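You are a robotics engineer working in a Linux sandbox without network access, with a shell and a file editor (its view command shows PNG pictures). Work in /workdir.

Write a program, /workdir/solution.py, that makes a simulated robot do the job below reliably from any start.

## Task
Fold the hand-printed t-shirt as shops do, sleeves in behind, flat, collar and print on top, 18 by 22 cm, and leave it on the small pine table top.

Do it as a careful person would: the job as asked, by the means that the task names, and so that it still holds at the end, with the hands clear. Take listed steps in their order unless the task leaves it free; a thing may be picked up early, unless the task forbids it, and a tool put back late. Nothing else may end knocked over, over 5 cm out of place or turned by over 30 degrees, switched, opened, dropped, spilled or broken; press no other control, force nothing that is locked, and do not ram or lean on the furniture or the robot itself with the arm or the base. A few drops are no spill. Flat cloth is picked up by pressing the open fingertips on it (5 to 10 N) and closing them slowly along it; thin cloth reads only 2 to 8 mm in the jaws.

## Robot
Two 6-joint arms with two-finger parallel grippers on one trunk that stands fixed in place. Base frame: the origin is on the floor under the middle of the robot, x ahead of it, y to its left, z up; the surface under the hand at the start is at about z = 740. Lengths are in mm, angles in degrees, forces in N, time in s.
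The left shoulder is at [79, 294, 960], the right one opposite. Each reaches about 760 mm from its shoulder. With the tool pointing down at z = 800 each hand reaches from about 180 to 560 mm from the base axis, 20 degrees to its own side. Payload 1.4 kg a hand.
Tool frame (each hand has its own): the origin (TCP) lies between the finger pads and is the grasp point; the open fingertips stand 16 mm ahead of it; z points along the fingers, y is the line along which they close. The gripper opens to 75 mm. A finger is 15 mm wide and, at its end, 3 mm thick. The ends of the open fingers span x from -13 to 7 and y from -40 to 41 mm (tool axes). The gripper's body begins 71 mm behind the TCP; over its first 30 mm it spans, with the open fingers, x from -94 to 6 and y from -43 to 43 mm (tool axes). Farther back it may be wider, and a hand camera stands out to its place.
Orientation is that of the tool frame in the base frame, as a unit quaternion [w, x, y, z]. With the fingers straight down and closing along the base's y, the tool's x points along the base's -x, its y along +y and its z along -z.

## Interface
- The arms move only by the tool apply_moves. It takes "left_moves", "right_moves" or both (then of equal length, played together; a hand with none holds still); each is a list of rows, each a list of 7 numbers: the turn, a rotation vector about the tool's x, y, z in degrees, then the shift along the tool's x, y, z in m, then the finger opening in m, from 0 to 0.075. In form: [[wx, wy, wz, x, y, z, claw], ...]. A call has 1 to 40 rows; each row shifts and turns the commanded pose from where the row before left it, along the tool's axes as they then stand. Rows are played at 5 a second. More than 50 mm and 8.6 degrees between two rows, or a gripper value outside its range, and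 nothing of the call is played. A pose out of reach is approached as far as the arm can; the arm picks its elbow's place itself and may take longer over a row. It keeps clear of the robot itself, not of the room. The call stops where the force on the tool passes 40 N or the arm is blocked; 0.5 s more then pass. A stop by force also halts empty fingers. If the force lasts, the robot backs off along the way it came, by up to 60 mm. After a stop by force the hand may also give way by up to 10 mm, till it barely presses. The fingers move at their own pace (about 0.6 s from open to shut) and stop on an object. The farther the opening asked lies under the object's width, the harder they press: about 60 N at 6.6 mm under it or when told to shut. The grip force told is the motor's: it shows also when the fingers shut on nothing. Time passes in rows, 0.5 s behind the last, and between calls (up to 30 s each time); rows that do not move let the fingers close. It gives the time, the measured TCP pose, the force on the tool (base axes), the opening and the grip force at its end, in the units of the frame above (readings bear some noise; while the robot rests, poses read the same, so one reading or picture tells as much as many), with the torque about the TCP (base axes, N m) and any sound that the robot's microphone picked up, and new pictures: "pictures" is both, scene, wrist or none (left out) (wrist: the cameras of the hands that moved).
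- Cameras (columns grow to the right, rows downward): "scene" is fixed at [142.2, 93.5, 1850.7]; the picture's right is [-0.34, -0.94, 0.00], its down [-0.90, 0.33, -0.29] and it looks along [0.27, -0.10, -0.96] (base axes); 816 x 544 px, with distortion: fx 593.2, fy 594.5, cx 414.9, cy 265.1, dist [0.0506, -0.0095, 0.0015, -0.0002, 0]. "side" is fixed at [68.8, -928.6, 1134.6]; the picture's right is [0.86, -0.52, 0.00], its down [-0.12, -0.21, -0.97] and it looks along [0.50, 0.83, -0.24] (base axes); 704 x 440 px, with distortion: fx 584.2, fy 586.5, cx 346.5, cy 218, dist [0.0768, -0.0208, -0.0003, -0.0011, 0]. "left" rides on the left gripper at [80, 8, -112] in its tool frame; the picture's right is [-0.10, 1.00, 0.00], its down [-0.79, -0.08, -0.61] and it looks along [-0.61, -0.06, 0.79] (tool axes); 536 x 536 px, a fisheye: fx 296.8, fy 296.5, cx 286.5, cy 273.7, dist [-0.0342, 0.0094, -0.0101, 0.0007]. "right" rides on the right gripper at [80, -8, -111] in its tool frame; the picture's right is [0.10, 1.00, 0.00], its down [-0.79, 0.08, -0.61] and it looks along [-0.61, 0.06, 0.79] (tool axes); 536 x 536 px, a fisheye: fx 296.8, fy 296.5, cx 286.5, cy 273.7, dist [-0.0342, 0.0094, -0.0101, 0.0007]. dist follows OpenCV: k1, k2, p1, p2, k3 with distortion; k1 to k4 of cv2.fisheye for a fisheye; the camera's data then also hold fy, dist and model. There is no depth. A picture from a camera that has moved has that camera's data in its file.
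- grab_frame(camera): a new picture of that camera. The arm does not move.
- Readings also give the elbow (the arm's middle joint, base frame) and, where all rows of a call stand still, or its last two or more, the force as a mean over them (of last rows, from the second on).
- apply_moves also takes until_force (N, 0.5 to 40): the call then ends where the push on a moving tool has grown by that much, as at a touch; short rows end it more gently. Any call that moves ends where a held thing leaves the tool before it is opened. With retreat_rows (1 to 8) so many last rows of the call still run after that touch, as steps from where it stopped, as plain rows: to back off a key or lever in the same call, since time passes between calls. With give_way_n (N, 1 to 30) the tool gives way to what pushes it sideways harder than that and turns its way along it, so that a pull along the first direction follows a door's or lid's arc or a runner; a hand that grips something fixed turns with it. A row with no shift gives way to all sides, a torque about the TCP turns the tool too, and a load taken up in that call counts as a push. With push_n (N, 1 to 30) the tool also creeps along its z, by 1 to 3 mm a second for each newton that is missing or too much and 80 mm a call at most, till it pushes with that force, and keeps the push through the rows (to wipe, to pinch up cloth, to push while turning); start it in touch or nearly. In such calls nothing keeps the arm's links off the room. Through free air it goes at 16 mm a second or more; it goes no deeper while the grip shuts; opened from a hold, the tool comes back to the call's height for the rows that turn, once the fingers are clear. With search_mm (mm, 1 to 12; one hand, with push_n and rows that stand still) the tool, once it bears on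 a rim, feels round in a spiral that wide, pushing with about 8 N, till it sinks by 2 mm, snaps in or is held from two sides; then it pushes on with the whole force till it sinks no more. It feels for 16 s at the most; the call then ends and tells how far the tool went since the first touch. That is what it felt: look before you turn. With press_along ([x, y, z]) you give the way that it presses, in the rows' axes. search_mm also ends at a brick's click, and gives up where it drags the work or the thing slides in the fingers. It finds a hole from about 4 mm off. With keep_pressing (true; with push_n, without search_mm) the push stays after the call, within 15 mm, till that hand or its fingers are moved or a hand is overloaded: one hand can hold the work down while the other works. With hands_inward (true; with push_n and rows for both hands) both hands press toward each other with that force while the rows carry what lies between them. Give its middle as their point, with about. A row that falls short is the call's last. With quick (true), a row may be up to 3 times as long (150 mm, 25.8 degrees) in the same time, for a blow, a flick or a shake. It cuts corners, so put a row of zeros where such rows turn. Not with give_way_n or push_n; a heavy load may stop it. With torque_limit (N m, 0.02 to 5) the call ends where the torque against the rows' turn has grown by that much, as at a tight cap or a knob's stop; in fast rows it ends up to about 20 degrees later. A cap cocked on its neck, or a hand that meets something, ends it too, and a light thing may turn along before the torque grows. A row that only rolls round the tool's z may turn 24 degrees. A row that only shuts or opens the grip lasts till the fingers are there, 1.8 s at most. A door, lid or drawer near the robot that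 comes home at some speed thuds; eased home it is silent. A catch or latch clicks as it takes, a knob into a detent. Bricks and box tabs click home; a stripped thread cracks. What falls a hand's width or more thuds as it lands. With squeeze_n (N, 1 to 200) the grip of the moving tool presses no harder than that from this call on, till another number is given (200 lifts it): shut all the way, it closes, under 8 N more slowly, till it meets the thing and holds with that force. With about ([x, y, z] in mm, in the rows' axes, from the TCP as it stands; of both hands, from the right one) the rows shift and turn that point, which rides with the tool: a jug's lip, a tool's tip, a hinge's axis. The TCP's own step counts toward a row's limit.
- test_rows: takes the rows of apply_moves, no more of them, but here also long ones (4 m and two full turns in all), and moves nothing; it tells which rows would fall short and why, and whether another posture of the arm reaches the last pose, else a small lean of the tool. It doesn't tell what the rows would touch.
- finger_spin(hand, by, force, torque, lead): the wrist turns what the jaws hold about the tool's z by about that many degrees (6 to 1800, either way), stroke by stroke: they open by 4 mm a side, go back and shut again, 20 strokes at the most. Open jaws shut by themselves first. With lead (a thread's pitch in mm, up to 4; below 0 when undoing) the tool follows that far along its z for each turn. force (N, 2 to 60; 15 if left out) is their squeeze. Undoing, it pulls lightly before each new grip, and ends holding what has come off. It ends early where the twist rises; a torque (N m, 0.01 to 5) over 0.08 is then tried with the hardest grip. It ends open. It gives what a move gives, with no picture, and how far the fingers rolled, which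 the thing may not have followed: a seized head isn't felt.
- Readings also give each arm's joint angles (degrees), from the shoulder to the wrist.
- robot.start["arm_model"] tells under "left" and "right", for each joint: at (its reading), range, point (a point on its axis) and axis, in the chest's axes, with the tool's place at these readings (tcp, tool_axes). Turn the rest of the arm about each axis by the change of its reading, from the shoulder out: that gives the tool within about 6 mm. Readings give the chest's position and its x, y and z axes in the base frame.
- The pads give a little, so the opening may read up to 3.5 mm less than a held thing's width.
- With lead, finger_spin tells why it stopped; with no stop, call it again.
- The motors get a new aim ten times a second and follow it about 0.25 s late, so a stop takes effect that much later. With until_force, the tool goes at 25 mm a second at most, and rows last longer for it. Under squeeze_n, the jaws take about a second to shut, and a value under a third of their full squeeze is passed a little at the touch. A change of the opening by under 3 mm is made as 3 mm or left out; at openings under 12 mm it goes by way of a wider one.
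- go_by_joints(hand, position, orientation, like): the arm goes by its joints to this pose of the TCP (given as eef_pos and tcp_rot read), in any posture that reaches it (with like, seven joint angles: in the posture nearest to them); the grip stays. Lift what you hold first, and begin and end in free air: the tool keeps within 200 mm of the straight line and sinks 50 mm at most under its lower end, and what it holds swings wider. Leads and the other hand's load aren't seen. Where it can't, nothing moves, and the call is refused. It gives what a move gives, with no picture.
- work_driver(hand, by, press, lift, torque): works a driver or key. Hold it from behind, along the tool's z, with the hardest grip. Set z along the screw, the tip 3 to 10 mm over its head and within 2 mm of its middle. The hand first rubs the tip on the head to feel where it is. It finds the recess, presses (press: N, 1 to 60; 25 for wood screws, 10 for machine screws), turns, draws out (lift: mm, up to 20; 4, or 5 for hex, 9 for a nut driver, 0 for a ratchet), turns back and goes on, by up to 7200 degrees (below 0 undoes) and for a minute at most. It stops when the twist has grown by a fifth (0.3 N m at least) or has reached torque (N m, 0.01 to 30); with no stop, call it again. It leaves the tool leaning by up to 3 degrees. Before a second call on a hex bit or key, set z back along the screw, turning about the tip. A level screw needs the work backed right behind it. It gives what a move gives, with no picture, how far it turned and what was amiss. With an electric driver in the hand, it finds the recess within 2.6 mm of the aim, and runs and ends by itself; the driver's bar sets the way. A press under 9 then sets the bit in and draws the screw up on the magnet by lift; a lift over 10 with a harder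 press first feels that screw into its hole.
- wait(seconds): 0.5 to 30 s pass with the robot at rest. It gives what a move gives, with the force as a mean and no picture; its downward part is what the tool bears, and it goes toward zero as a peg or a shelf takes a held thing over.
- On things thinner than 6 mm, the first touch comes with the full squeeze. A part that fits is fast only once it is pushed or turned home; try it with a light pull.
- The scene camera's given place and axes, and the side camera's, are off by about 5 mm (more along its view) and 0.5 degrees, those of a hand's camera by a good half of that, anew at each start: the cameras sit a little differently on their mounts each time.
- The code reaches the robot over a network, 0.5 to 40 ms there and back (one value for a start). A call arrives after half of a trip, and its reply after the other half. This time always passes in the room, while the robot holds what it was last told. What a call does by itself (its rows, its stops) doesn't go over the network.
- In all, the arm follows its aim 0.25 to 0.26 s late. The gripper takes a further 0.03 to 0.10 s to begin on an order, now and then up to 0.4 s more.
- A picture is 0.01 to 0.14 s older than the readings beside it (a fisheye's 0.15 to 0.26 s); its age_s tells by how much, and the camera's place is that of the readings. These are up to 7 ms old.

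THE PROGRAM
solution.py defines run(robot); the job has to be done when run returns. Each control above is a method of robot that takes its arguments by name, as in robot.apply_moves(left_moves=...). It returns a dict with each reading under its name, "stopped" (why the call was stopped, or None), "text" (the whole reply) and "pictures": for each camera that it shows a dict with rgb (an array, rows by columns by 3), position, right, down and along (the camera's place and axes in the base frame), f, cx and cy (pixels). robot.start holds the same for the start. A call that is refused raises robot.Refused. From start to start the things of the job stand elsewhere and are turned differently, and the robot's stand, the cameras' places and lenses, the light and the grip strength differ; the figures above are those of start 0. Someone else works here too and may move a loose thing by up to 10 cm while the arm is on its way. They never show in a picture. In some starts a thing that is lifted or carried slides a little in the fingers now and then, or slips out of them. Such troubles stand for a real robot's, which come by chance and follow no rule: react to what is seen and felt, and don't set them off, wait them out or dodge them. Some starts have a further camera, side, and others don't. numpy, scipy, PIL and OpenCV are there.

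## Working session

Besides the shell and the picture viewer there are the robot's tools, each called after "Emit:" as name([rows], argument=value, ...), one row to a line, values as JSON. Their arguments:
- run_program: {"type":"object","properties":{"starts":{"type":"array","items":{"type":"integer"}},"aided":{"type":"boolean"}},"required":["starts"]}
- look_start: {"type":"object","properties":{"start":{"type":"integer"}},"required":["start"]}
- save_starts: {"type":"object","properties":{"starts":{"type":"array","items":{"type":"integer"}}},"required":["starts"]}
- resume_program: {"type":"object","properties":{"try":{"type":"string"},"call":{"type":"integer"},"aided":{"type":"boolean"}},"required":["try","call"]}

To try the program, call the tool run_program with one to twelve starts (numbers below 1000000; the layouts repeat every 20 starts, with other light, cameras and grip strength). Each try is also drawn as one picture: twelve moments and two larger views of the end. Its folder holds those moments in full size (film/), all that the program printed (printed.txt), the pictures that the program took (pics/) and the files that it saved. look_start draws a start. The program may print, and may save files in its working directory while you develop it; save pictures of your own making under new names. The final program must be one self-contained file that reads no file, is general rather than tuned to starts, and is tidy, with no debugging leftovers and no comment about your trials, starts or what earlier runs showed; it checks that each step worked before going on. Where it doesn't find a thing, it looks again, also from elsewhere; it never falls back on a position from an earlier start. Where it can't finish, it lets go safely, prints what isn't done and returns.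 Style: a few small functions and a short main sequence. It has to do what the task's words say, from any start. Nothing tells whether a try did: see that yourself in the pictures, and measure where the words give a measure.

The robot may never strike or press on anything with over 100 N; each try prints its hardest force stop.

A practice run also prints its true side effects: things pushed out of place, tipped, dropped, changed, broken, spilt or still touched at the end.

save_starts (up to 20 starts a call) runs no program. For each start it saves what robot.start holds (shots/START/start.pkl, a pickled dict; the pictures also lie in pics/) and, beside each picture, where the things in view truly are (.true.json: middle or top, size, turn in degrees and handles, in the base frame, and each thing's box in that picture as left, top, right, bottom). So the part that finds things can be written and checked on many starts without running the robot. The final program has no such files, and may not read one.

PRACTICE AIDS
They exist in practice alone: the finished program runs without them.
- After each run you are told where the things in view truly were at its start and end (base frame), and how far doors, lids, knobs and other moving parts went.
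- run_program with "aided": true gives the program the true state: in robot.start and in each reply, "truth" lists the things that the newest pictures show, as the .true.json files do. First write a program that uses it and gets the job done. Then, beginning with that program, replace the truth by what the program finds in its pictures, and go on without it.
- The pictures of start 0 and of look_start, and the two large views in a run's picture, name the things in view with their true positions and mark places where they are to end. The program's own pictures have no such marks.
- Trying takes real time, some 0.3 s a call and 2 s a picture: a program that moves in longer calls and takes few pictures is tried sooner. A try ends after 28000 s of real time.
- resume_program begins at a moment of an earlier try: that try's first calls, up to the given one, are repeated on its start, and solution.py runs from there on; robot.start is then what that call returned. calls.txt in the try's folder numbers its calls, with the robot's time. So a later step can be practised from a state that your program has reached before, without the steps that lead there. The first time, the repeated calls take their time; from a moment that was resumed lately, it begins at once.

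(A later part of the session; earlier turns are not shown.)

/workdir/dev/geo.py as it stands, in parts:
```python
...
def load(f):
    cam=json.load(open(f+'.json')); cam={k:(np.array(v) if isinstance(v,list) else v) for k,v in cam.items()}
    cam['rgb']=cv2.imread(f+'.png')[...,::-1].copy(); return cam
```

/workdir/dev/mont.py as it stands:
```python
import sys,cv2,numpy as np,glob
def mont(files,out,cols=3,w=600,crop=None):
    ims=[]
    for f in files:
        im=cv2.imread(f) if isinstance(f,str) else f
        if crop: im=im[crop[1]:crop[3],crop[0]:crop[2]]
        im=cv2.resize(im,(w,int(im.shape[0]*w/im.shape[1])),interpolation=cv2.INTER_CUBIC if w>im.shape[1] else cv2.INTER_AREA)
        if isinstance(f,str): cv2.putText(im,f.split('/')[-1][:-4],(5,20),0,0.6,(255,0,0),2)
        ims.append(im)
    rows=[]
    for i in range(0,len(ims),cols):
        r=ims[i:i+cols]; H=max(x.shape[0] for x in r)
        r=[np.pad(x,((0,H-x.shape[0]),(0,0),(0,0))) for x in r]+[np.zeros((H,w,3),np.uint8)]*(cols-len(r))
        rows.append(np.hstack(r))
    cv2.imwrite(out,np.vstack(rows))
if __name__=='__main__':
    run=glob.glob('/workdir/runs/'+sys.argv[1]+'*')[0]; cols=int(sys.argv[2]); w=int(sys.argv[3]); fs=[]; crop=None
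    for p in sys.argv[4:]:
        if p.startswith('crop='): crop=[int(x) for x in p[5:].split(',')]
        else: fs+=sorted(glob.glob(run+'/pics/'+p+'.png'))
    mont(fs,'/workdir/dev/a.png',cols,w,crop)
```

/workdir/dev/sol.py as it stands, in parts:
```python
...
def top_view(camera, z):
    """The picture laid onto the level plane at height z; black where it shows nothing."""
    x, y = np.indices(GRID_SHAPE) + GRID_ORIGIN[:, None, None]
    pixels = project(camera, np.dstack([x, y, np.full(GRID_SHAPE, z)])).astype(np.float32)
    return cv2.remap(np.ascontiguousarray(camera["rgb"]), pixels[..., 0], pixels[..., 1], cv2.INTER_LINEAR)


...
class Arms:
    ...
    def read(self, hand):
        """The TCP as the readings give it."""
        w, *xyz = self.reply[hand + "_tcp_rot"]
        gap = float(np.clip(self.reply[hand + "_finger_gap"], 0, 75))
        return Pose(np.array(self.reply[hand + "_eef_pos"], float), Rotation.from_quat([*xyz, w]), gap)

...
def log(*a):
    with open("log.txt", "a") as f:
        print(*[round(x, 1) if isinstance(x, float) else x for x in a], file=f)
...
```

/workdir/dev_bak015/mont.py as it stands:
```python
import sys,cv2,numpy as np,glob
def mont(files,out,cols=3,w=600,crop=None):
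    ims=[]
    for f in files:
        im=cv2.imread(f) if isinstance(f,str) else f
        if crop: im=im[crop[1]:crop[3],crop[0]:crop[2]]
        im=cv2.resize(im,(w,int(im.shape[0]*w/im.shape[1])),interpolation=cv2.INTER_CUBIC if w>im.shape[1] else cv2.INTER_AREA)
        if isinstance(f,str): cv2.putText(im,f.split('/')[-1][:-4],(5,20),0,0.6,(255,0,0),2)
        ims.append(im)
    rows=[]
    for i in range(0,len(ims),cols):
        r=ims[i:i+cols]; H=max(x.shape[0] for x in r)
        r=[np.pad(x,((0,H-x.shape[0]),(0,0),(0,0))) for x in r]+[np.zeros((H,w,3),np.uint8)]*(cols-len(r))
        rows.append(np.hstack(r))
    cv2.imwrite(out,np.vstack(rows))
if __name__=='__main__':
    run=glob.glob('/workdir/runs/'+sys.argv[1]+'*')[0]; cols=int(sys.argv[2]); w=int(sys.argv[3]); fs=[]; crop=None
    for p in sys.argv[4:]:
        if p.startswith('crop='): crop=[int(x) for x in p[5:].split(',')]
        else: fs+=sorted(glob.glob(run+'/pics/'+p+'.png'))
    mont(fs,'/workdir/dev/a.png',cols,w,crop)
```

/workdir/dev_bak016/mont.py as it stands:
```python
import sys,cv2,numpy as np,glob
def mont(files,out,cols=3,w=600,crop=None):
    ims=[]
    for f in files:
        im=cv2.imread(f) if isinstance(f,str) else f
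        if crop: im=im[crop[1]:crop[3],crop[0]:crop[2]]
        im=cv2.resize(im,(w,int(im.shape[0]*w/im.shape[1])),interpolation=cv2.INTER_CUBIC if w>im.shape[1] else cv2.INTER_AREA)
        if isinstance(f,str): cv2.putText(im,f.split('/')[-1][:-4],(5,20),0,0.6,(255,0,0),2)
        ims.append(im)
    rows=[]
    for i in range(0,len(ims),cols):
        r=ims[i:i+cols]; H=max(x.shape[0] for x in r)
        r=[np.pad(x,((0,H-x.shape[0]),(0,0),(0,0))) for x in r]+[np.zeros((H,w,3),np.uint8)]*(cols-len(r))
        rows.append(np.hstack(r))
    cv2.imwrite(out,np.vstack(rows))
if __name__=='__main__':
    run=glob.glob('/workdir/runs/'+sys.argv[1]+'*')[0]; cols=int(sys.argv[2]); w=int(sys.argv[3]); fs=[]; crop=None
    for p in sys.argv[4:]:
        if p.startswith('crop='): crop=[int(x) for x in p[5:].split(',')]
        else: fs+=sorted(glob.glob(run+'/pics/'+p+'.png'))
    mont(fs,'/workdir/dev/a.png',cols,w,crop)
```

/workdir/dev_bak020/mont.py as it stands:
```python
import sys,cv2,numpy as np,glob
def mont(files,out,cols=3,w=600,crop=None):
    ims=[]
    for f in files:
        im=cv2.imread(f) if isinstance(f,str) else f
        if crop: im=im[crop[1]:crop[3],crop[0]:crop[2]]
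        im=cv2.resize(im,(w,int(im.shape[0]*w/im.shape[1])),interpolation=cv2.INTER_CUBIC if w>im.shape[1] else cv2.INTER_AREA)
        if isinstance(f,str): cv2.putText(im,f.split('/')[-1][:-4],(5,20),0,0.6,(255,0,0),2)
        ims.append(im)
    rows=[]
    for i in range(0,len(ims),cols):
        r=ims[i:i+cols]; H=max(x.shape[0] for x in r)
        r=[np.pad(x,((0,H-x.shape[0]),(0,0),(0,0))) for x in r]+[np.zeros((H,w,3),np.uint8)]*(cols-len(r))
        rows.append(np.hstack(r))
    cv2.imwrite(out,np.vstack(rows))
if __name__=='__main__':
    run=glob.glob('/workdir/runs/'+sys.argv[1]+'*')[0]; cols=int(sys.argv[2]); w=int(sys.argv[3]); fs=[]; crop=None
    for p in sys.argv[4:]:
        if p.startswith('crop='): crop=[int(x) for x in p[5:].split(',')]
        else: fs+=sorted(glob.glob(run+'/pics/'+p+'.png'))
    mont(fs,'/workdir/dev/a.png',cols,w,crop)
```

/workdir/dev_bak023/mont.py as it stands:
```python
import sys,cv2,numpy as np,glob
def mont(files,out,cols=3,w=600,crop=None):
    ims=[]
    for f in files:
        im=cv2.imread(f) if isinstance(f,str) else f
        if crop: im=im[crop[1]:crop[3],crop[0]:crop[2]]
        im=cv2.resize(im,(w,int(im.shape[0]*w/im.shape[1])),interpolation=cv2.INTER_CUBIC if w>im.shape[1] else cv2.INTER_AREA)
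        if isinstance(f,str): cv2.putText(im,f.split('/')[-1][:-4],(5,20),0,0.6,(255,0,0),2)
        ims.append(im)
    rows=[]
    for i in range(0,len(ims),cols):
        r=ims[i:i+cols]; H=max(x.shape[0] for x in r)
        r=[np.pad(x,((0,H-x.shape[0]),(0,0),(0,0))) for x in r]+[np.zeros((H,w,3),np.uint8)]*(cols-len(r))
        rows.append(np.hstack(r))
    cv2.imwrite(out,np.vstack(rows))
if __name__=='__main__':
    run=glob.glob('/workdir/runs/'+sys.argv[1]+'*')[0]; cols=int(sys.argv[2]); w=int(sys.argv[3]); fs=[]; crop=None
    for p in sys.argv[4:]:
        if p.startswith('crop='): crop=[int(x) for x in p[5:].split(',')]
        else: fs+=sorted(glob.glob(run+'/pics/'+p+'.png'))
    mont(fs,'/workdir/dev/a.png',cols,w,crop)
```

View /workdir/dev/a.png

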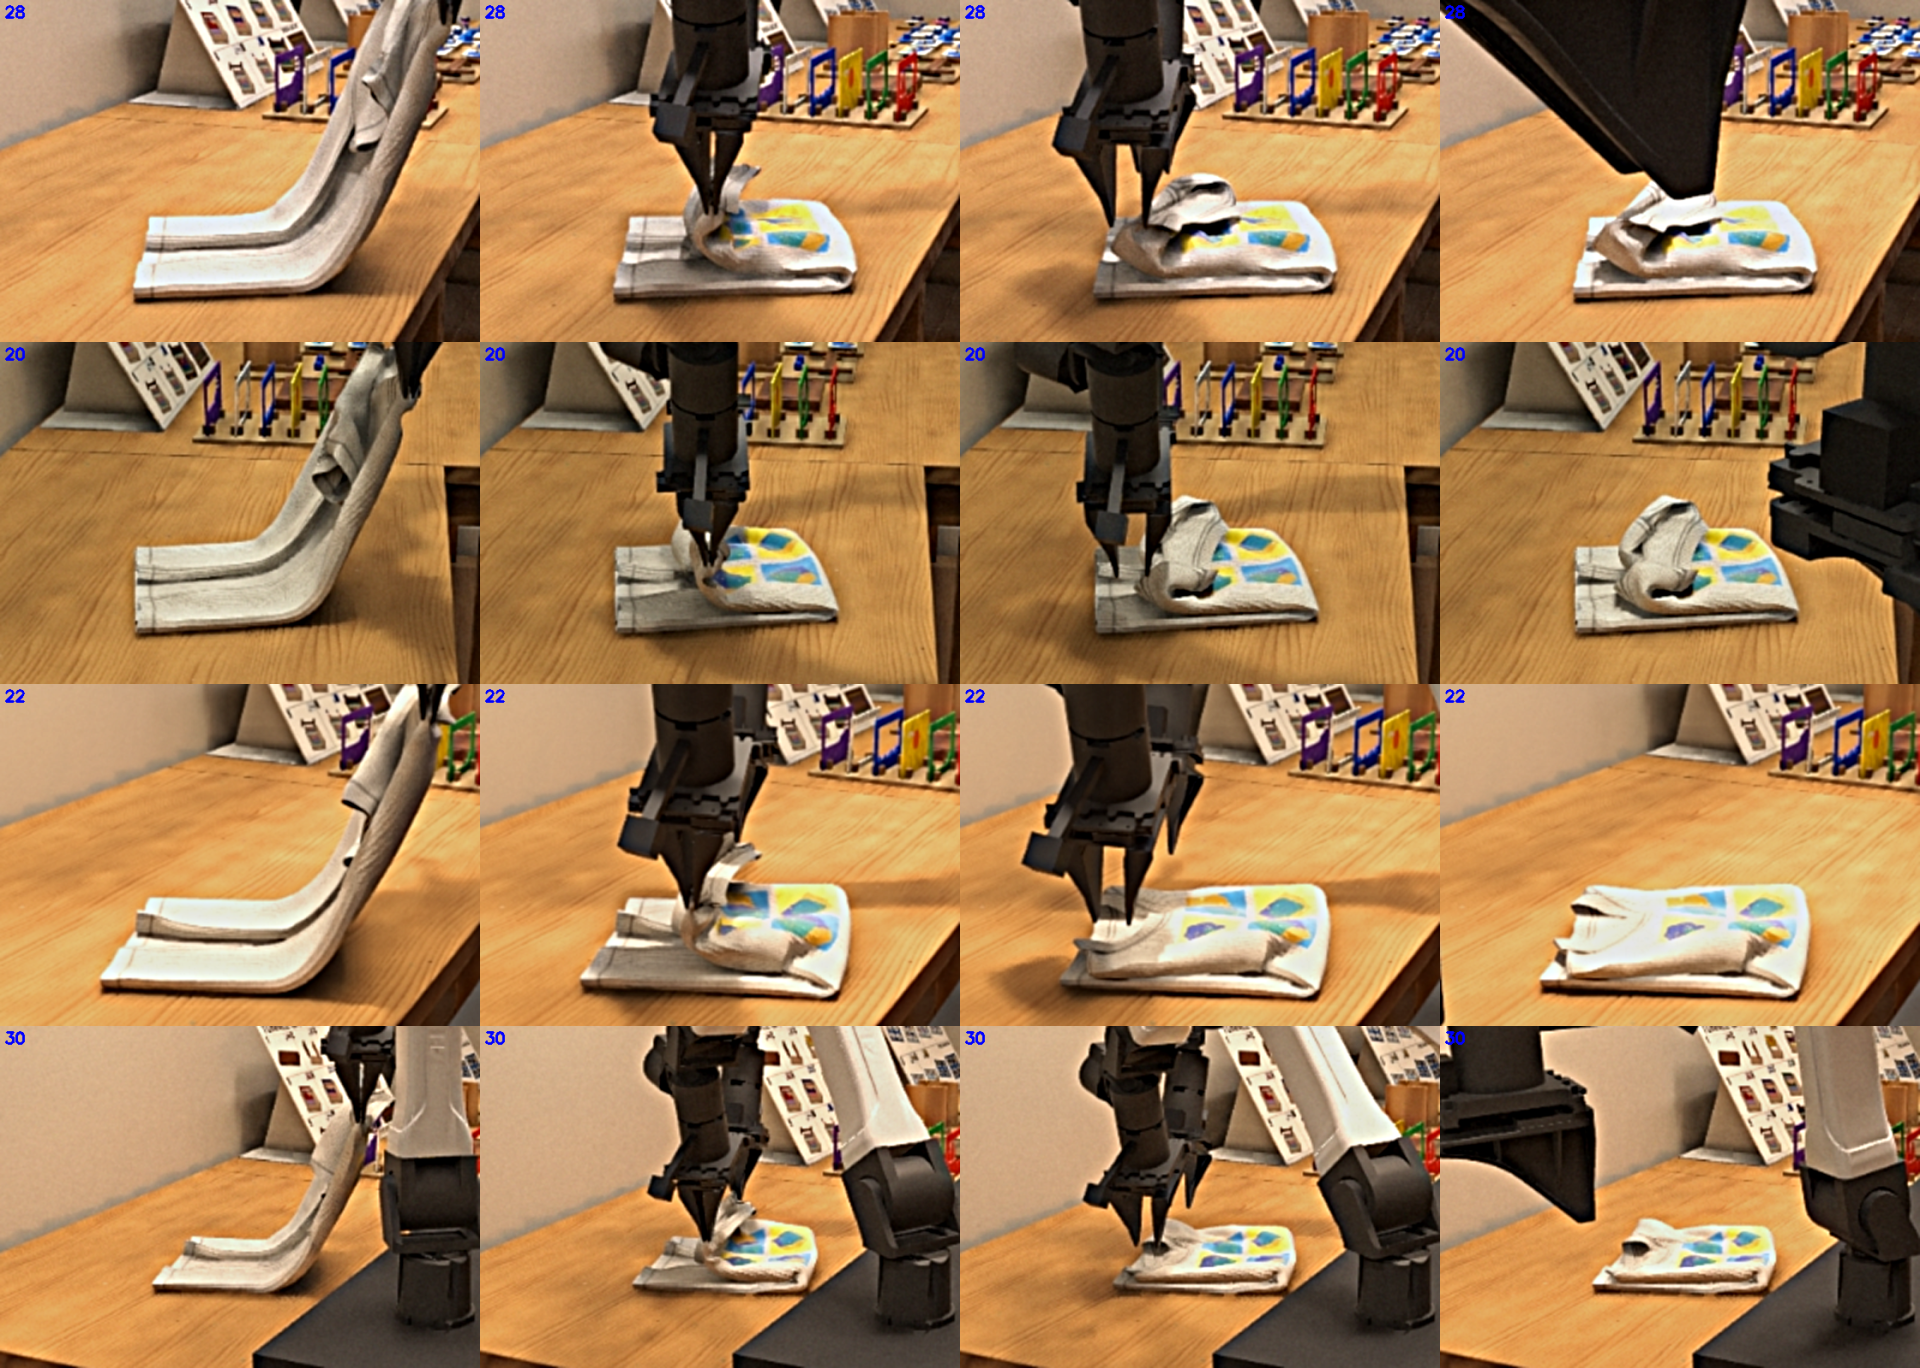

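```bash
cd /workdir && grep -E "^look|GAPS|MISHAP|crease|miss |calibrate" runs/024_start29/log.txt | sed -n 12,45p | cut -c1-140; for s in 20 21 22 28 30 33 34 35 37 38 39; do echo -n "$s"; grep -E "crease" runs/024_start$s/log.txt | tail -1; done; ls runs/024_start29; python3 - <<'E'
import sys; sys.path.insert(0,'/workdir/dev')
from mont import mont
import glob,json,cv2,numpy as np
import sol; from sol import *
def cam(f):
    c=json.load(open(f[:-4]+'.json')); c={k:(np.array(v) if isinstance(v,list) else v) for k,v in c.items()}; c['rgb']=cv2.imread(f)[...,::-1].copy(); return c
fs=sorted(glob.glob('/workdir/runs/024_start29/pics/*_scene.png')); ims=[]
for i in (7,9,11):
    im=top_view(cam(fs[i]),743)[...,::-1].copy()[130:600,380:900][::-1,::-1].copy()
    g=cv2.GaussianBlur(im,(0,0),7); im=cv2.addWeighted(im,2.2,g,-1.35,0); cv2.putText(im,fs[i][-13:],(5,20),0,0.6,(255,0,0),2); ims.append(im)
mont(ims,'/workdir/dev/a.png',3,600)
E
```

```text
look [367.9 158.7] -67.6 stray 5.5 [86, 86, 83, 82, 82]
calibrate left [ 0.2  6.5 -2.7 -0.5 -4.2  1.5] 288
calibrate right [-3.7 12.9  2.7 -0.9 -0.8  0.7] 293
look [321.5 109.5] -90.9 stray 4.7 [88, 83, 82, 82, 81]
calibrate left [-2.5  3.5 -6.9  0.2 -5.   1.5] 258
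calibrate right [-4.6 12.3  3.6 -0.9 -0.7  0.7] 196
calibrate left [-2.7  0.9 -6.   0.3 -5.1  1.3] 189
   miss left [-0.1 -5.  -3.8] stretch 488.1 tilt 1.5
calibrate right [-4.  12.5  3.8 -0.6 -0.7  0.9] 149
   miss right [ 3.4 -0.5  5.1] stretch 491.9 tilt 7.2
   GAPS [2.4, 0.0]
MISHAP a hand did not catch the cloth
look [326.3 113.8] -91.2 stray 10.1 [73, 74, 74, 73, 72]
calibrate left [-2.9  2.7 -2.9  0.8 -5.5  1.2] 212
calibrate right [-3.3 13.1  2.4 -0.5 -0.5  1. ] 134
calibrate left [-3.7  1.9 -4.9  0.7 -5.5  1.3] 155
   miss left [-0.1  0.4 -3.2] stretch 487.7 tilt 2.3
calibrate right [-1.9 14.5  0.1 -0.9 -0.6  0.7] 113
   miss right [0.5 2.6 1.2] stretch 486.7 tilt 8.0
   GAPS [2.4, 1.8]
   crease [88. 94.] pushed [ 9.8 10.4]
look [348.9 114.4] -91.6 stray 6.2 [195, 193, 191, 188, 186]
calibrate left [-5.2  6.5 -4.7 -0.7 -5.2  2. ] 382
calibrate right [-3.3 11.4  2.6 -1.3 -0.1  1.1] 333
look [685.2  79.2] -165.5 stray 12.1 [199, 199, 195, 188, 180]
calibrate left [-3.7 -5.9 -6.   0.6 -3.7  2.4] 121
calibrate right [-5.8 11.8 -2.6 -2.2 -0.2  1.4] 118
calibrate left [-6.1 -0.  -1.9 -1.3 -3.2  3.1] 97
   miss left [ 1.2 -0.3 -1.1] stretch 271.5 tilt 23.1
calibrate right [-5.8 11.8 -2.6 -2.2 -0.2  1.4] 0
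   miss right [0.2 0.6 2.3] stretch 296.8 tilt 19.9
   GAPS [3.5, 3.8]
20   crease [75.7 82.7] pushed [9.9 9.9]
21   crease [72.3 84.2] pushed [13.7 10.5]
22   crease [70.9 77.9] pushed [12.6 11.9]
28   crease [76.9 89.3] pushed [12.3 12.1]
30   crease [78.5 91. ] pushed [14.9 12. ]
33   crease [78.8 85.2] pushed [12.8 14.2]
34   crease [81.6 91.6] pushed [11.9 10.1]
35   crease [86.4 93.1] pushed [12.1  9.4]
37   crease [73.8 88.1] pushed [10.6 10.3]
38   crease [77.4 91.5] pushed [11.8 12. ]
39   crease [74.8 88.5] pushed [13.3 10.1]
calls.txt
film
film.png
log.txt
pics
printed.txt
solution.py
view_0_0.png
view_1_0.png
view_1_1.png
view_2_1.png
view_turned.png
```

View /workdir/dev/a.png

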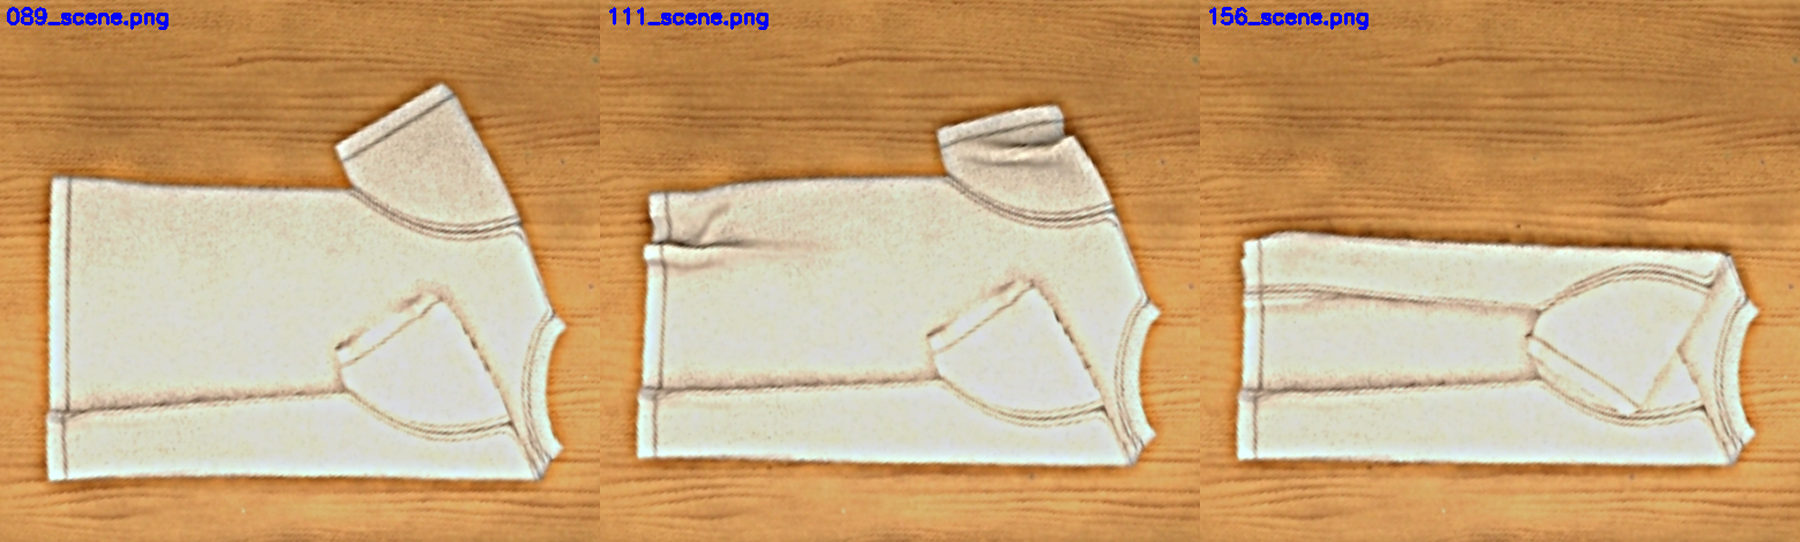

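```bash
cd /workdir && cat > dev/t24.py <<'E'
import sys,glob,re,numpy as np
def vec(s): return np.array([float(x) for x in s.split()])
for run in sys.argv[1:]:
  for d in sorted(glob.glob(f'/workdir/runs/{run}_*')):
    L=open(d+'/log.txt').read().splitlines()
    idx=[i for i,l in enumerate(L) if 'GAPS' in l]; out=[]
    for n,i in enumerate(idx[:2]):
        g=eval(L[i].split('GAPS')[1])
        cal=[vec(re.search(r'\[(.*)\]',l).group(1)) for l in L[:i] if l.startswith('calibrate right')][-2:]
        rs=[l for l in L[:i] if l.startswith('      r tip')][-2:]
        offs=[[vec(x) for x in re.findall(r'\[([-\d. ]+)\]',l)[:3]] for l in rs]
        F=[eval(re.search(r'F (\[.*\])',l).group(1)) for l in rs]
        miss=vec(re.search(r'\[(.*)\]',[l for l in L[:i] if 'miss right' in l][-1]).group(1))
        h=-70 if n==0 else -91; u=np.array([np.cos(np.radians(h)),np.sin(np.radians(h))]); v=np.array([-u[1],u[0]]); s=-1 if n==0 else 1
        inw=-0.24*u-0.97*s*v; ax=np.array([inw[1],-inw[0]])  # rotation about ax by + lowers the outer finger
        dc=(cal[1]-cal[0])[3:5]@ax
        out.append('gap %.1f roll %5.1f %5.1f (dcal %4.1f) in %5.1f moved %4.1f Fz %4.1f %4.1f'%(g[1],offs[0][2][:2]@ax+dc,offs[1][2][:2]@ax+dc,dc,miss[:2]@inw,(offs[1][0]-offs[0][0])[:2]@inw-(cal[1]-cal[0])[:2]@inw,F[0][2],F[1][2]))
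    print(d[-11:],' | '.join(out))
E
python3 dev/t24.py 022 023 024
```

```text
022_start20 gap 2.4 roll   0.5  -0.9 (dcal -0.0) in   2.3 moved  6.2 Fz 10.3 10.2 | gap 2.6 roll  -0.7  -2.5 (dcal -0.0) in  -1.2 moved  3.6 Fz  7.1  9.0
022_start21 gap 1.6 roll   0.7  -0.3 (dcal  0.1) in  -0.1 moved  8.5 Fz  9.3  8.7 | gap 0.6 roll  -0.9  -2.3 (dcal -0.1) in   0.1 moved  5.0 Fz  5.8  8.3
022_start22 gap 2.4 roll   1.0   0.1 (dcal  0.4) in   1.4 moved  6.4 Fz  8.6  9.6 | gap 1.2 roll  -0.6  -1.7 (dcal  0.1) in  -0.1 moved  5.5 Fz  4.2  6.7
022_start28 gap 2.1 roll   0.9  -0.1 (dcal  0.3) in  -0.7 moved  8.7 Fz  7.7  9.3 | gap 0.0 roll   0.2  -1.6 (dcal  1.1) in  -6.2 moved  3.8 Fz  6.7  7.1
022_start29 gap 2.4 roll   0.3  -0.2 (dcal  0.2) in  -0.4 moved 15.8 Fz  8.7  8.6 | gap 2.8 roll  -0.9  -3.2 (dcal -0.1) in  -2.0 moved  8.3 Fz  8.0  8.9
022_start30 gap 2.6 roll   1.0  -0.1 (dcal  0.3) in  -1.4 moved  8.2 Fz  9.2 10.7 | gap 2.1 roll   0.1  -1.8 (dcal  0.1) in   2.2 moved  3.8 Fz  5.6  7.9
022_start33 gap 1.9 roll  -0.1   0.2 (dcal -0.1) in  -1.1 moved 12.4 Fz 10.1  9.7 | gap 3.5 roll  -0.9  -2.7 (dcal  0.1) in  -0.5 moved  7.2 Fz  7.5  9.9
022_start34 gap 2.0 roll   1.5   0.4 (dcal  0.2) in   4.9 moved  9.1 Fz 10.4  8.9 | gap 1.6 roll  -0.1  -2.3 (dcal  0.3) in  -2.2 moved  5.3 Fz  6.8  8.2
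022_start35 gap 2.6 roll   0.3  -0.4 (dcal -0.1) in   0.3 moved 16.0 Fz  9.4  8.4 | gap 2.6 roll  -1.3  -3.6 (dcal -0.3) in  -1.9 moved  7.2 Fz  6.1  9.0
022_start37 gap 1.4 roll   1.2  -0.5 (dcal  0.2) in   3.9 moved  3.6 Fz  9.7  7.8 | gap 2.4 roll  -0.3  -2.1 (dcal  0.2) in  -0.7 moved  4.6 Fz  7.4  9.4
022_start38 gap 2.8 roll   0.9  -0.2 (dcal  0.6) in  -0.9 moved 13.6 Fz  8.7  7.4 | gap 2.9 roll  -0.6  -3.2 (dcal -0.1) in  -1.1 moved  7.7 Fz  6.8  7.8
022_start39 gap 2.0 roll  -0.2  -0.5 (dcal -0.2) in  -0.8 moved 13.6 Fz  8.2  8.6 | gap 2.0 roll  -0.7  -2.7 (dcal -0.1) in   1.7 moved  5.7 Fz  8.1  7.5
023_start20 gap 3.1 roll   1.1  -0.1 (dcal  0.3) in   1.4 moved  7.9 Fz  9.7  9.6 | gap 1.9 roll  -1.2  -3.1 (dcal -0.1) in  -1.9 moved  6.6 Fz  7.4  8.2
023_start21 gap 2.2 roll   0.6   0.1 (dcal  0.0) in   0.5 moved 12.5 Fz  9.3  9.7 | gap 0.0 roll  -1.0  -2.9 (dcal -0.0) in  -2.0 moved  5.8 Fz  8.3  7.8
023_start22 gap 2.4 roll   0.9   0.6 (dcal  0.4) in   1.0 moved 11.3 Fz  8.0  9.4 | gap 0.0 roll  -1.0  -3.0 (dcal -0.1) in  -1.5 moved  5.8 Fz  5.7  8.6
023_start28 gap 1.8 roll   0.7   0.2 (dcal  0.2) in  -0.8 moved 12.5 Fz  8.7  7.4 | gap 0.0 roll  -0.6  -2.1 (dcal -0.1) in  -0.0 moved  6.0 Fz  6.8  8.1
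023_start29 gap 2.1 roll   0.3   0.4 (dcal -0.1) in   0.1 moved 13.5 Fz  9.9  9.9 | gap 0.0 roll  -0.4  -2.7 (dcal  0.2) in  -3.5 moved  5.0 Fz  7.1  8.5
023_start30 gap 2.3 roll   0.9   0.5 (dcal  0.4) in  -2.1 moved 12.7 Fz  9.9  7.4 | gap 2.1 roll  -0.9  -3.0 (dcal -0.3) in  -1.6 moved  5.7 Fz  6.8  8.6
023_start33 gap 1.8 roll   0.2   0.2 (dcal -0.1) in  -0.5 moved 12.6 Fz  9.5  8.9 | gap 2.2 roll  -0.8  -2.4 (dcal  0.1) in  -1.9 moved  8.2 Fz  8.3  6.8
023_start34 gap 2.0 roll   1.3   0.1 (dcal  0.2) in   4.9 moved  8.5 Fz  9.2 10.8 | gap 2.0 roll  -0.3  -2.5 (dcal  0.3) in  -2.6 moved  5.4 Fz  6.2  8.8
023_start35 gap 2.0 roll   0.2   0.4 (dcal  0.1) in   0.5 moved 15.4 Fz  9.2  8.6 | gap 2.0 roll  -0.6  -3.0 (dcal -0.0) in   0.1 moved  4.7 Fz  7.2  8.6
023_start37 gap 1.9 roll   1.0  -0.2 (dcal  0.3) in   3.4 moved  6.6 Fz  8.5  9.0 | gap 2.1 roll  -0.3  -2.6 (dcal  0.2) in  -1.3 moved  5.0 Fz  7.2  8.6
023_start38 gap 2.2 roll   0.8  -0.1 (dcal  0.4) in  -1.2 moved 11.0 Fz 10.2  8.0 | gap 2.7 roll  -0.9  -3.0 (dcal -0.2) in  -2.0 moved  6.4 Fz  7.0  9.0
023_start39 gap 2.0 roll  -0.2  -0.5 (dcal -0.2) in  -1.6 moved 14.1 Fz  9.0  7.9 | gap 2.0 roll  -1.1  -3.1 (dcal -0.2) in   0.8 moved  5.3 Fz  6.8  8.4
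024_start20 gap 3.4 roll   1.0   0.2 (dcal  0.4) in   1.4 moved  8.7 Fz  9.8  9.7 | gap 1.0 roll  -0.7  -2.7 (dcal  0.1) in  -1.3 moved  6.5 Fz  6.8  8.0
024_start21 gap 2.5 roll   0.6  -0.1 (dcal  0.0) in  -0.0 moved 12.2 Fz  8.4  7.4 | gap 1.6 roll  -1.0  -2.6 (dcal  0.1) in   0.1 moved  3.4 Fz  7.6  8.6
024_start22 gap 1.9 roll   1.0   0.3 (dcal  0.4) in   2.0 moved  9.3 Fz  8.6  9.4 | gap 1.0 roll  -1.0  -3.1 (dcal  0.0) in  -1.7 moved  3.8 Fz  6.3  8.4
024_start28 gap 2.4 roll   0.6   0.2 (dcal  0.3) in  -1.7 moved 13.3 Fz  7.8  8.5 | gap 1.5 roll  -0.9  -2.8 (dcal  0.0) in  -2.2 moved  3.4 Fz  6.2  7.5
024_start29 gap 2.1 roll   0.6   0.1 (dcal  0.0) in   0.2 moved 12.8 Fz  9.1  9.4 | gap 0.0 roll  -0.4  -2.6 (dcal  0.1) in  -3.4 moved  4.2 Fz  6.5  8.8
024_start30 gap 2.2 roll   0.9   0.2 (dcal  0.2) in  -2.3 moved 12.6 Fz  9.4  8.2 | gap 2.5 roll  -0.4  -2.4 (dcal  0.1) in   0.2 moved  1.9 Fz  6.6  8.9
024_start33 gap 2.0 roll  -0.2  -0.3 (dcal -0.2) in  -1.7 moved 11.2 Fz  9.0  8.3 | gap 1.8 roll  -0.7  -3.9 (dcal  0.2) in  -1.7 moved  2.6 Fz  7.1  9.5
024_start34 gap 2.0 roll   1.6   0.1 (dcal  0.4) in   5.1 moved  7.6 Fz  9.2  8.5 | gap 2.0 roll  -1.1  -3.1 (dcal -0.1) in  -2.6 moved  5.5 Fz  8.0  8.7
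024_start35 gap 2.0 roll   0.3  -0.2 (dcal  0.1) in  -0.2 moved 14.0 Fz  8.4  9.1 | gap 1.3 roll  -0.8  -2.7 (dcal -0.1) in  -0.9 moved  6.6 Fz  5.9  8.6
024_start37 gap 2.0 roll   1.1  -0.3 (dcal  0.2) in   3.1 moved  7.9 Fz  9.4  8.8 | gap 1.8 roll  -0.7  -2.5 (dcal  0.1) in  -3.6 moved  6.0 Fz  7.5  8.2
024_start38 gap 2.2 roll   1.0   0.0 (dcal  0.4) in  -0.2 moved 10.8 Fz  8.7  8.5 | gap 2.2 roll  -0.9  -2.9 (dcal -0.1) in  -1.7 moved  4.6 Fz  6.8  8.7
024_start39 gap 2.1 roll   0.0  -0.2 (dcal  0.0) in  -1.3 moved 14.4 Fz  8.9  9.0 | gap 2.0 roll  -1.2  -3.1 (dcal -0.2) in   0.6 moved  4.2 Fz  6.8  8.7
```

```bash
cd /workdir && cat > dev/t25.py <<'E'
import sys,glob,re,numpy as np
for run in sys.argv[1:]:
  for d in sorted(glob.glob(f'/workdir/runs/{run}_*')):
    L=open(d+'/log.txt').read()
    t=re.findall(r'truth (\{.*\})',L); p=re.findall(r'PACKET (.*)',L)
    if not t: continue
    t=eval(t[-1]); c=np.array(t['corners'])[:,:2]
    e=[round(float(np.linalg.norm(c[i]-c[(i+1)%4]))) for i in range(4)]
    print(d[-11:],p[-1],'|',e,{k:v for k,v in t.items() if k not in('corners','centre')} if 'v' in sys.argv[1:] or d.endswith('20') else t['top_z'])
E
python3 dev/t25.py 024
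```

```text
024_start20 193.5 219.5 127.8 | [172, 199, 179, 204] {'top_z': 776.0, 'own_corners': [[523.0, 48.0, 751.0], [538.0, -8.0, 750.0], [477.0, -29.0, 757.0], [461.0, -53.0, 767.0]], 'lies_open': 0.26, 'neck': [528.0, 18.0, 747.0]}
024_start21 184.1 220.4 129.7 | [170, 199, 182, 192] 783.0
024_start22 185.5 220.3 130.7 | [165, 196, 179, 197] 784.0
024_start28 184.8 234.4 149.4 | [173, 182, 178, 195] 782.0
024_start29 206.6 219.0 131.5 | [192, 198, 191, 191] 780.0
024_start30 190.1 220.7 134.9 | [162, 192, 186, 209] 776.0
024_start33 187.0 220.5 128.3 | [169, 206, 177, 204] 777.0
024_start34 182.3 222.7 138.3 | [160, 190, 174, 202] 777.0
024_start35 191.3 220.5 133.4 | [172, 199, 182, 207] 779.0
024_start37 184.5 215.8 130.7 | [160, 195, 181, 206] 776.0
024_start38 185.1 221.1 125.2 | [184, 199, 174, 201] 782.0
024_start39 191.8 221.7 134.0 | [174, 199, 188, 208] 778.0
```

```bash
cd /workdir && cat > dev/t26.py <<'E'
import sys,glob,re,numpy as np
def vec(s): return np.array([float(x) for x in s.split()])
for run in sys.argv[1:]:
  for d in sorted(glob.glob(f'/workdir/runs/{run}_*')):
    L=open(d+'/log.txt').read().splitlines()
    for i0 in [i for i,l in enumerate(L) if 'shoulders' in l]:
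      i=next((j for j in range(i0,len(L)) if 'GAPS' in L[j]),None)
      if i is None: continue
      h=float(L[i0].split()[1]); out=[]
      for k,hand in enumerate(('left','right')):
        g=eval(L[i].split('GAPS')[1])
        cal=[vec(re.search(r'\[(.*)\]',l).group(1)) for l in L[:i] if l.startswith('calibrate '+hand)][-2:]
        rs=[l for l in L[:i] if l.startswith('      %s tip'%hand[0])][-2:]
        offs=[[vec(x) for x in re.findall(r'\[([-\d. ]+)\]',l)[:3]] for l in rs]
        F=[eval(re.search(r'F (\[.*\])',l).group(1)) for l in rs]
        miss=vec(re.search(r'\[(.*)\]',[l for l in L[:i] if 'miss '+hand in l][-1]).group(1))
        inw=-np.array([np.cos(np.radians(h)),np.sin(np.radians(h))]); ax=np.array([inw[1],-inw[0]]); sidew=np.array([-inw[1],inw[0]])*(1 if k==0 else -1)
        dc=(cal[1]-cal[0])[3:5]@ax
        out.append('gap %.1f roll %5.1f %5.1f in %5.1f out %5.1f z %5.1f Fz %4.1f %4.1f'%(g[k],offs[0][2][:2]@ax+dc,offs[1][2][:2]@ax+dc,miss[:2]@inw,miss[:2]@sidew,miss[2],F[0][2],F[1][2]))
      print(d[-11:],' | '.join(out))
E
python3 dev/t26.py 024; python3 - <<'E'
import sys,glob,cv2,numpy as np,re
sys.path.insert(0,'/workdir/dev')
from mont import mont
d='/workdir/runs/024_start21'
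R=sorted(int(f[-13:-10]) for f in glob.glob(d+'/pics/*_right.png')); L=sorted(int(f[-12:-9]) for f in glob.glob(d+'/pics/*_left.png'))
both=[k for k in R if k in L]; ims=[]
for k in both[-5::2]:
  for h,js in (('left',(k,min(j for j in L if j>k))),('right',(k,min(j for j in R if j>k)))):
      for j in js:
        im=cv2.imread(d+'/pics/%03d_%s.png'%(j,h))[90:370,130:440]; im=cv2.resize(im,None,fx=2,fy=2,interpolation=cv2.INTER_CUBIC); g=cv2.GaussianBlur(im,(0,0),8); im=cv2.addWeighted(im,2.0,g,-1.1,0)
        cv2.putText(im,h+str(j),(4,24),0,0.9,(255,0,0),2); ims.append(im)
mont(ims,'/workdir/dev/a.png',4,400)
E
```

```text
024_start20 gap 3.4 roll   0.2   0.7 in  -1.3 out  -5.1 z  -1.0 Fz  8.7  8.6 | gap 4.3 roll   0.8   0.4 in   2.0 out  -4.7 z  -5.2 Fz  9.1  9.1
024_start21 gap 4.7 roll  -0.1   0.9 in   0.7 out  -3.7 z   0.8 Fz  8.8  8.5 | gap 0.9 roll   0.2  -1.2 in   0.2 out  -0.2 z  -4.7 Fz  8.9  8.2
024_start21 gap 3.4 roll   0.5   0.9 in  -1.2 out  -5.2 z  -2.7 Fz  7.9  9.4 | gap 0.3 roll  -0.2  -1.8 in   0.6 out   3.8 z  -2.7 Fz  8.9  7.3
024_start21 gap 4.0 roll   1.4   1.8 in   3.3 out  -3.6 z  -3.6 Fz  8.6  9.6 | gap 1.9 roll   0.4  -1.8 in   0.6 out   2.6 z  -1.7 Fz  9.3  8.3
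024_start22 gap 3.8 roll   0.9   0.9 in   2.7 out  -6.5 z  -0.8 Fz  8.2  9.6 | gap 4.3 roll  -0.0  -1.6 in  -0.4 out  -2.8 z  -3.5 Fz  6.9  8.3
024_start28 gap 4.2 roll   0.3   1.1 in   2.2 out  -0.6 z   0.8 Fz  8.5  9.5 | gap 4.2 roll   1.1   1.4 in  -0.3 out  -5.5 z  -8.2 Fz  8.7  8.2
024_start29 gap 3.5 roll   0.1   0.2 in   1.1 out  -0.6 z  -1.1 Fz  8.5  9.3 | gap 3.8 roll   0.6   1.7 in   0.4 out  -0.5 z   2.3 Fz  9.7  8.3
024_start30 gap 3.2 roll   0.3   0.7 in   0.6 out  -4.1 z   0.3 Fz 10.0  9.5 | gap 3.1 roll  -0.2   0.1 in  -2.4 out  -3.8 z  -5.4 Fz  8.4  7.6
024_start33 gap 3.5 roll   0.7   0.9 in   0.4 out  -1.9 z  -0.6 Fz 11.7  9.6 | gap 4.2 roll  -0.2   0.1 in  -1.6 out   0.7 z   8.8 Fz  8.6  7.9
024_start34 gap 3.9 roll   1.0   1.2 in   3.0 out  -2.3 z  -0.4 Fz  9.2  7.9 | gap 3.5 roll   0.2  -0.1 in   0.6 out  -0.0 z   2.1 Fz  8.9  8.8
024_start35 gap 2.6 roll   0.1  -0.1 in   0.5 out  -4.3 z  -1.4 Fz  9.3  8.9 | gap 3.6 roll   1.1   1.9 in   3.4 out   1.8 z   1.3 Fz  8.7  9.2
024_start37 gap 2.4 roll   0.3   0.4 in  -2.0 out  -2.5 z  -2.2 Fz  8.7  8.5 | gap 4.2 roll   0.3   0.9 in  -2.9 out  -4.4 z   5.1 Fz 10.3  8.7
024_start38 gap 3.9 roll   0.3   0.7 in   3.2 out  -4.0 z  -4.7 Fz  7.8  9.4 | gap 4.1 roll   0.4   1.5 in   2.9 out  -0.5 z  -3.7 Fz  8.5  9.8
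024_start39 gap 2.1 roll   0.3   1.1 in   0.4 out  -4.0 z  -4.5 Fz  8.2  7.7 | gap 3.9 roll  -0.1  -0.4 in  -2.6 out  -1.2 z   5.9 Fz 10.0  6.4
```

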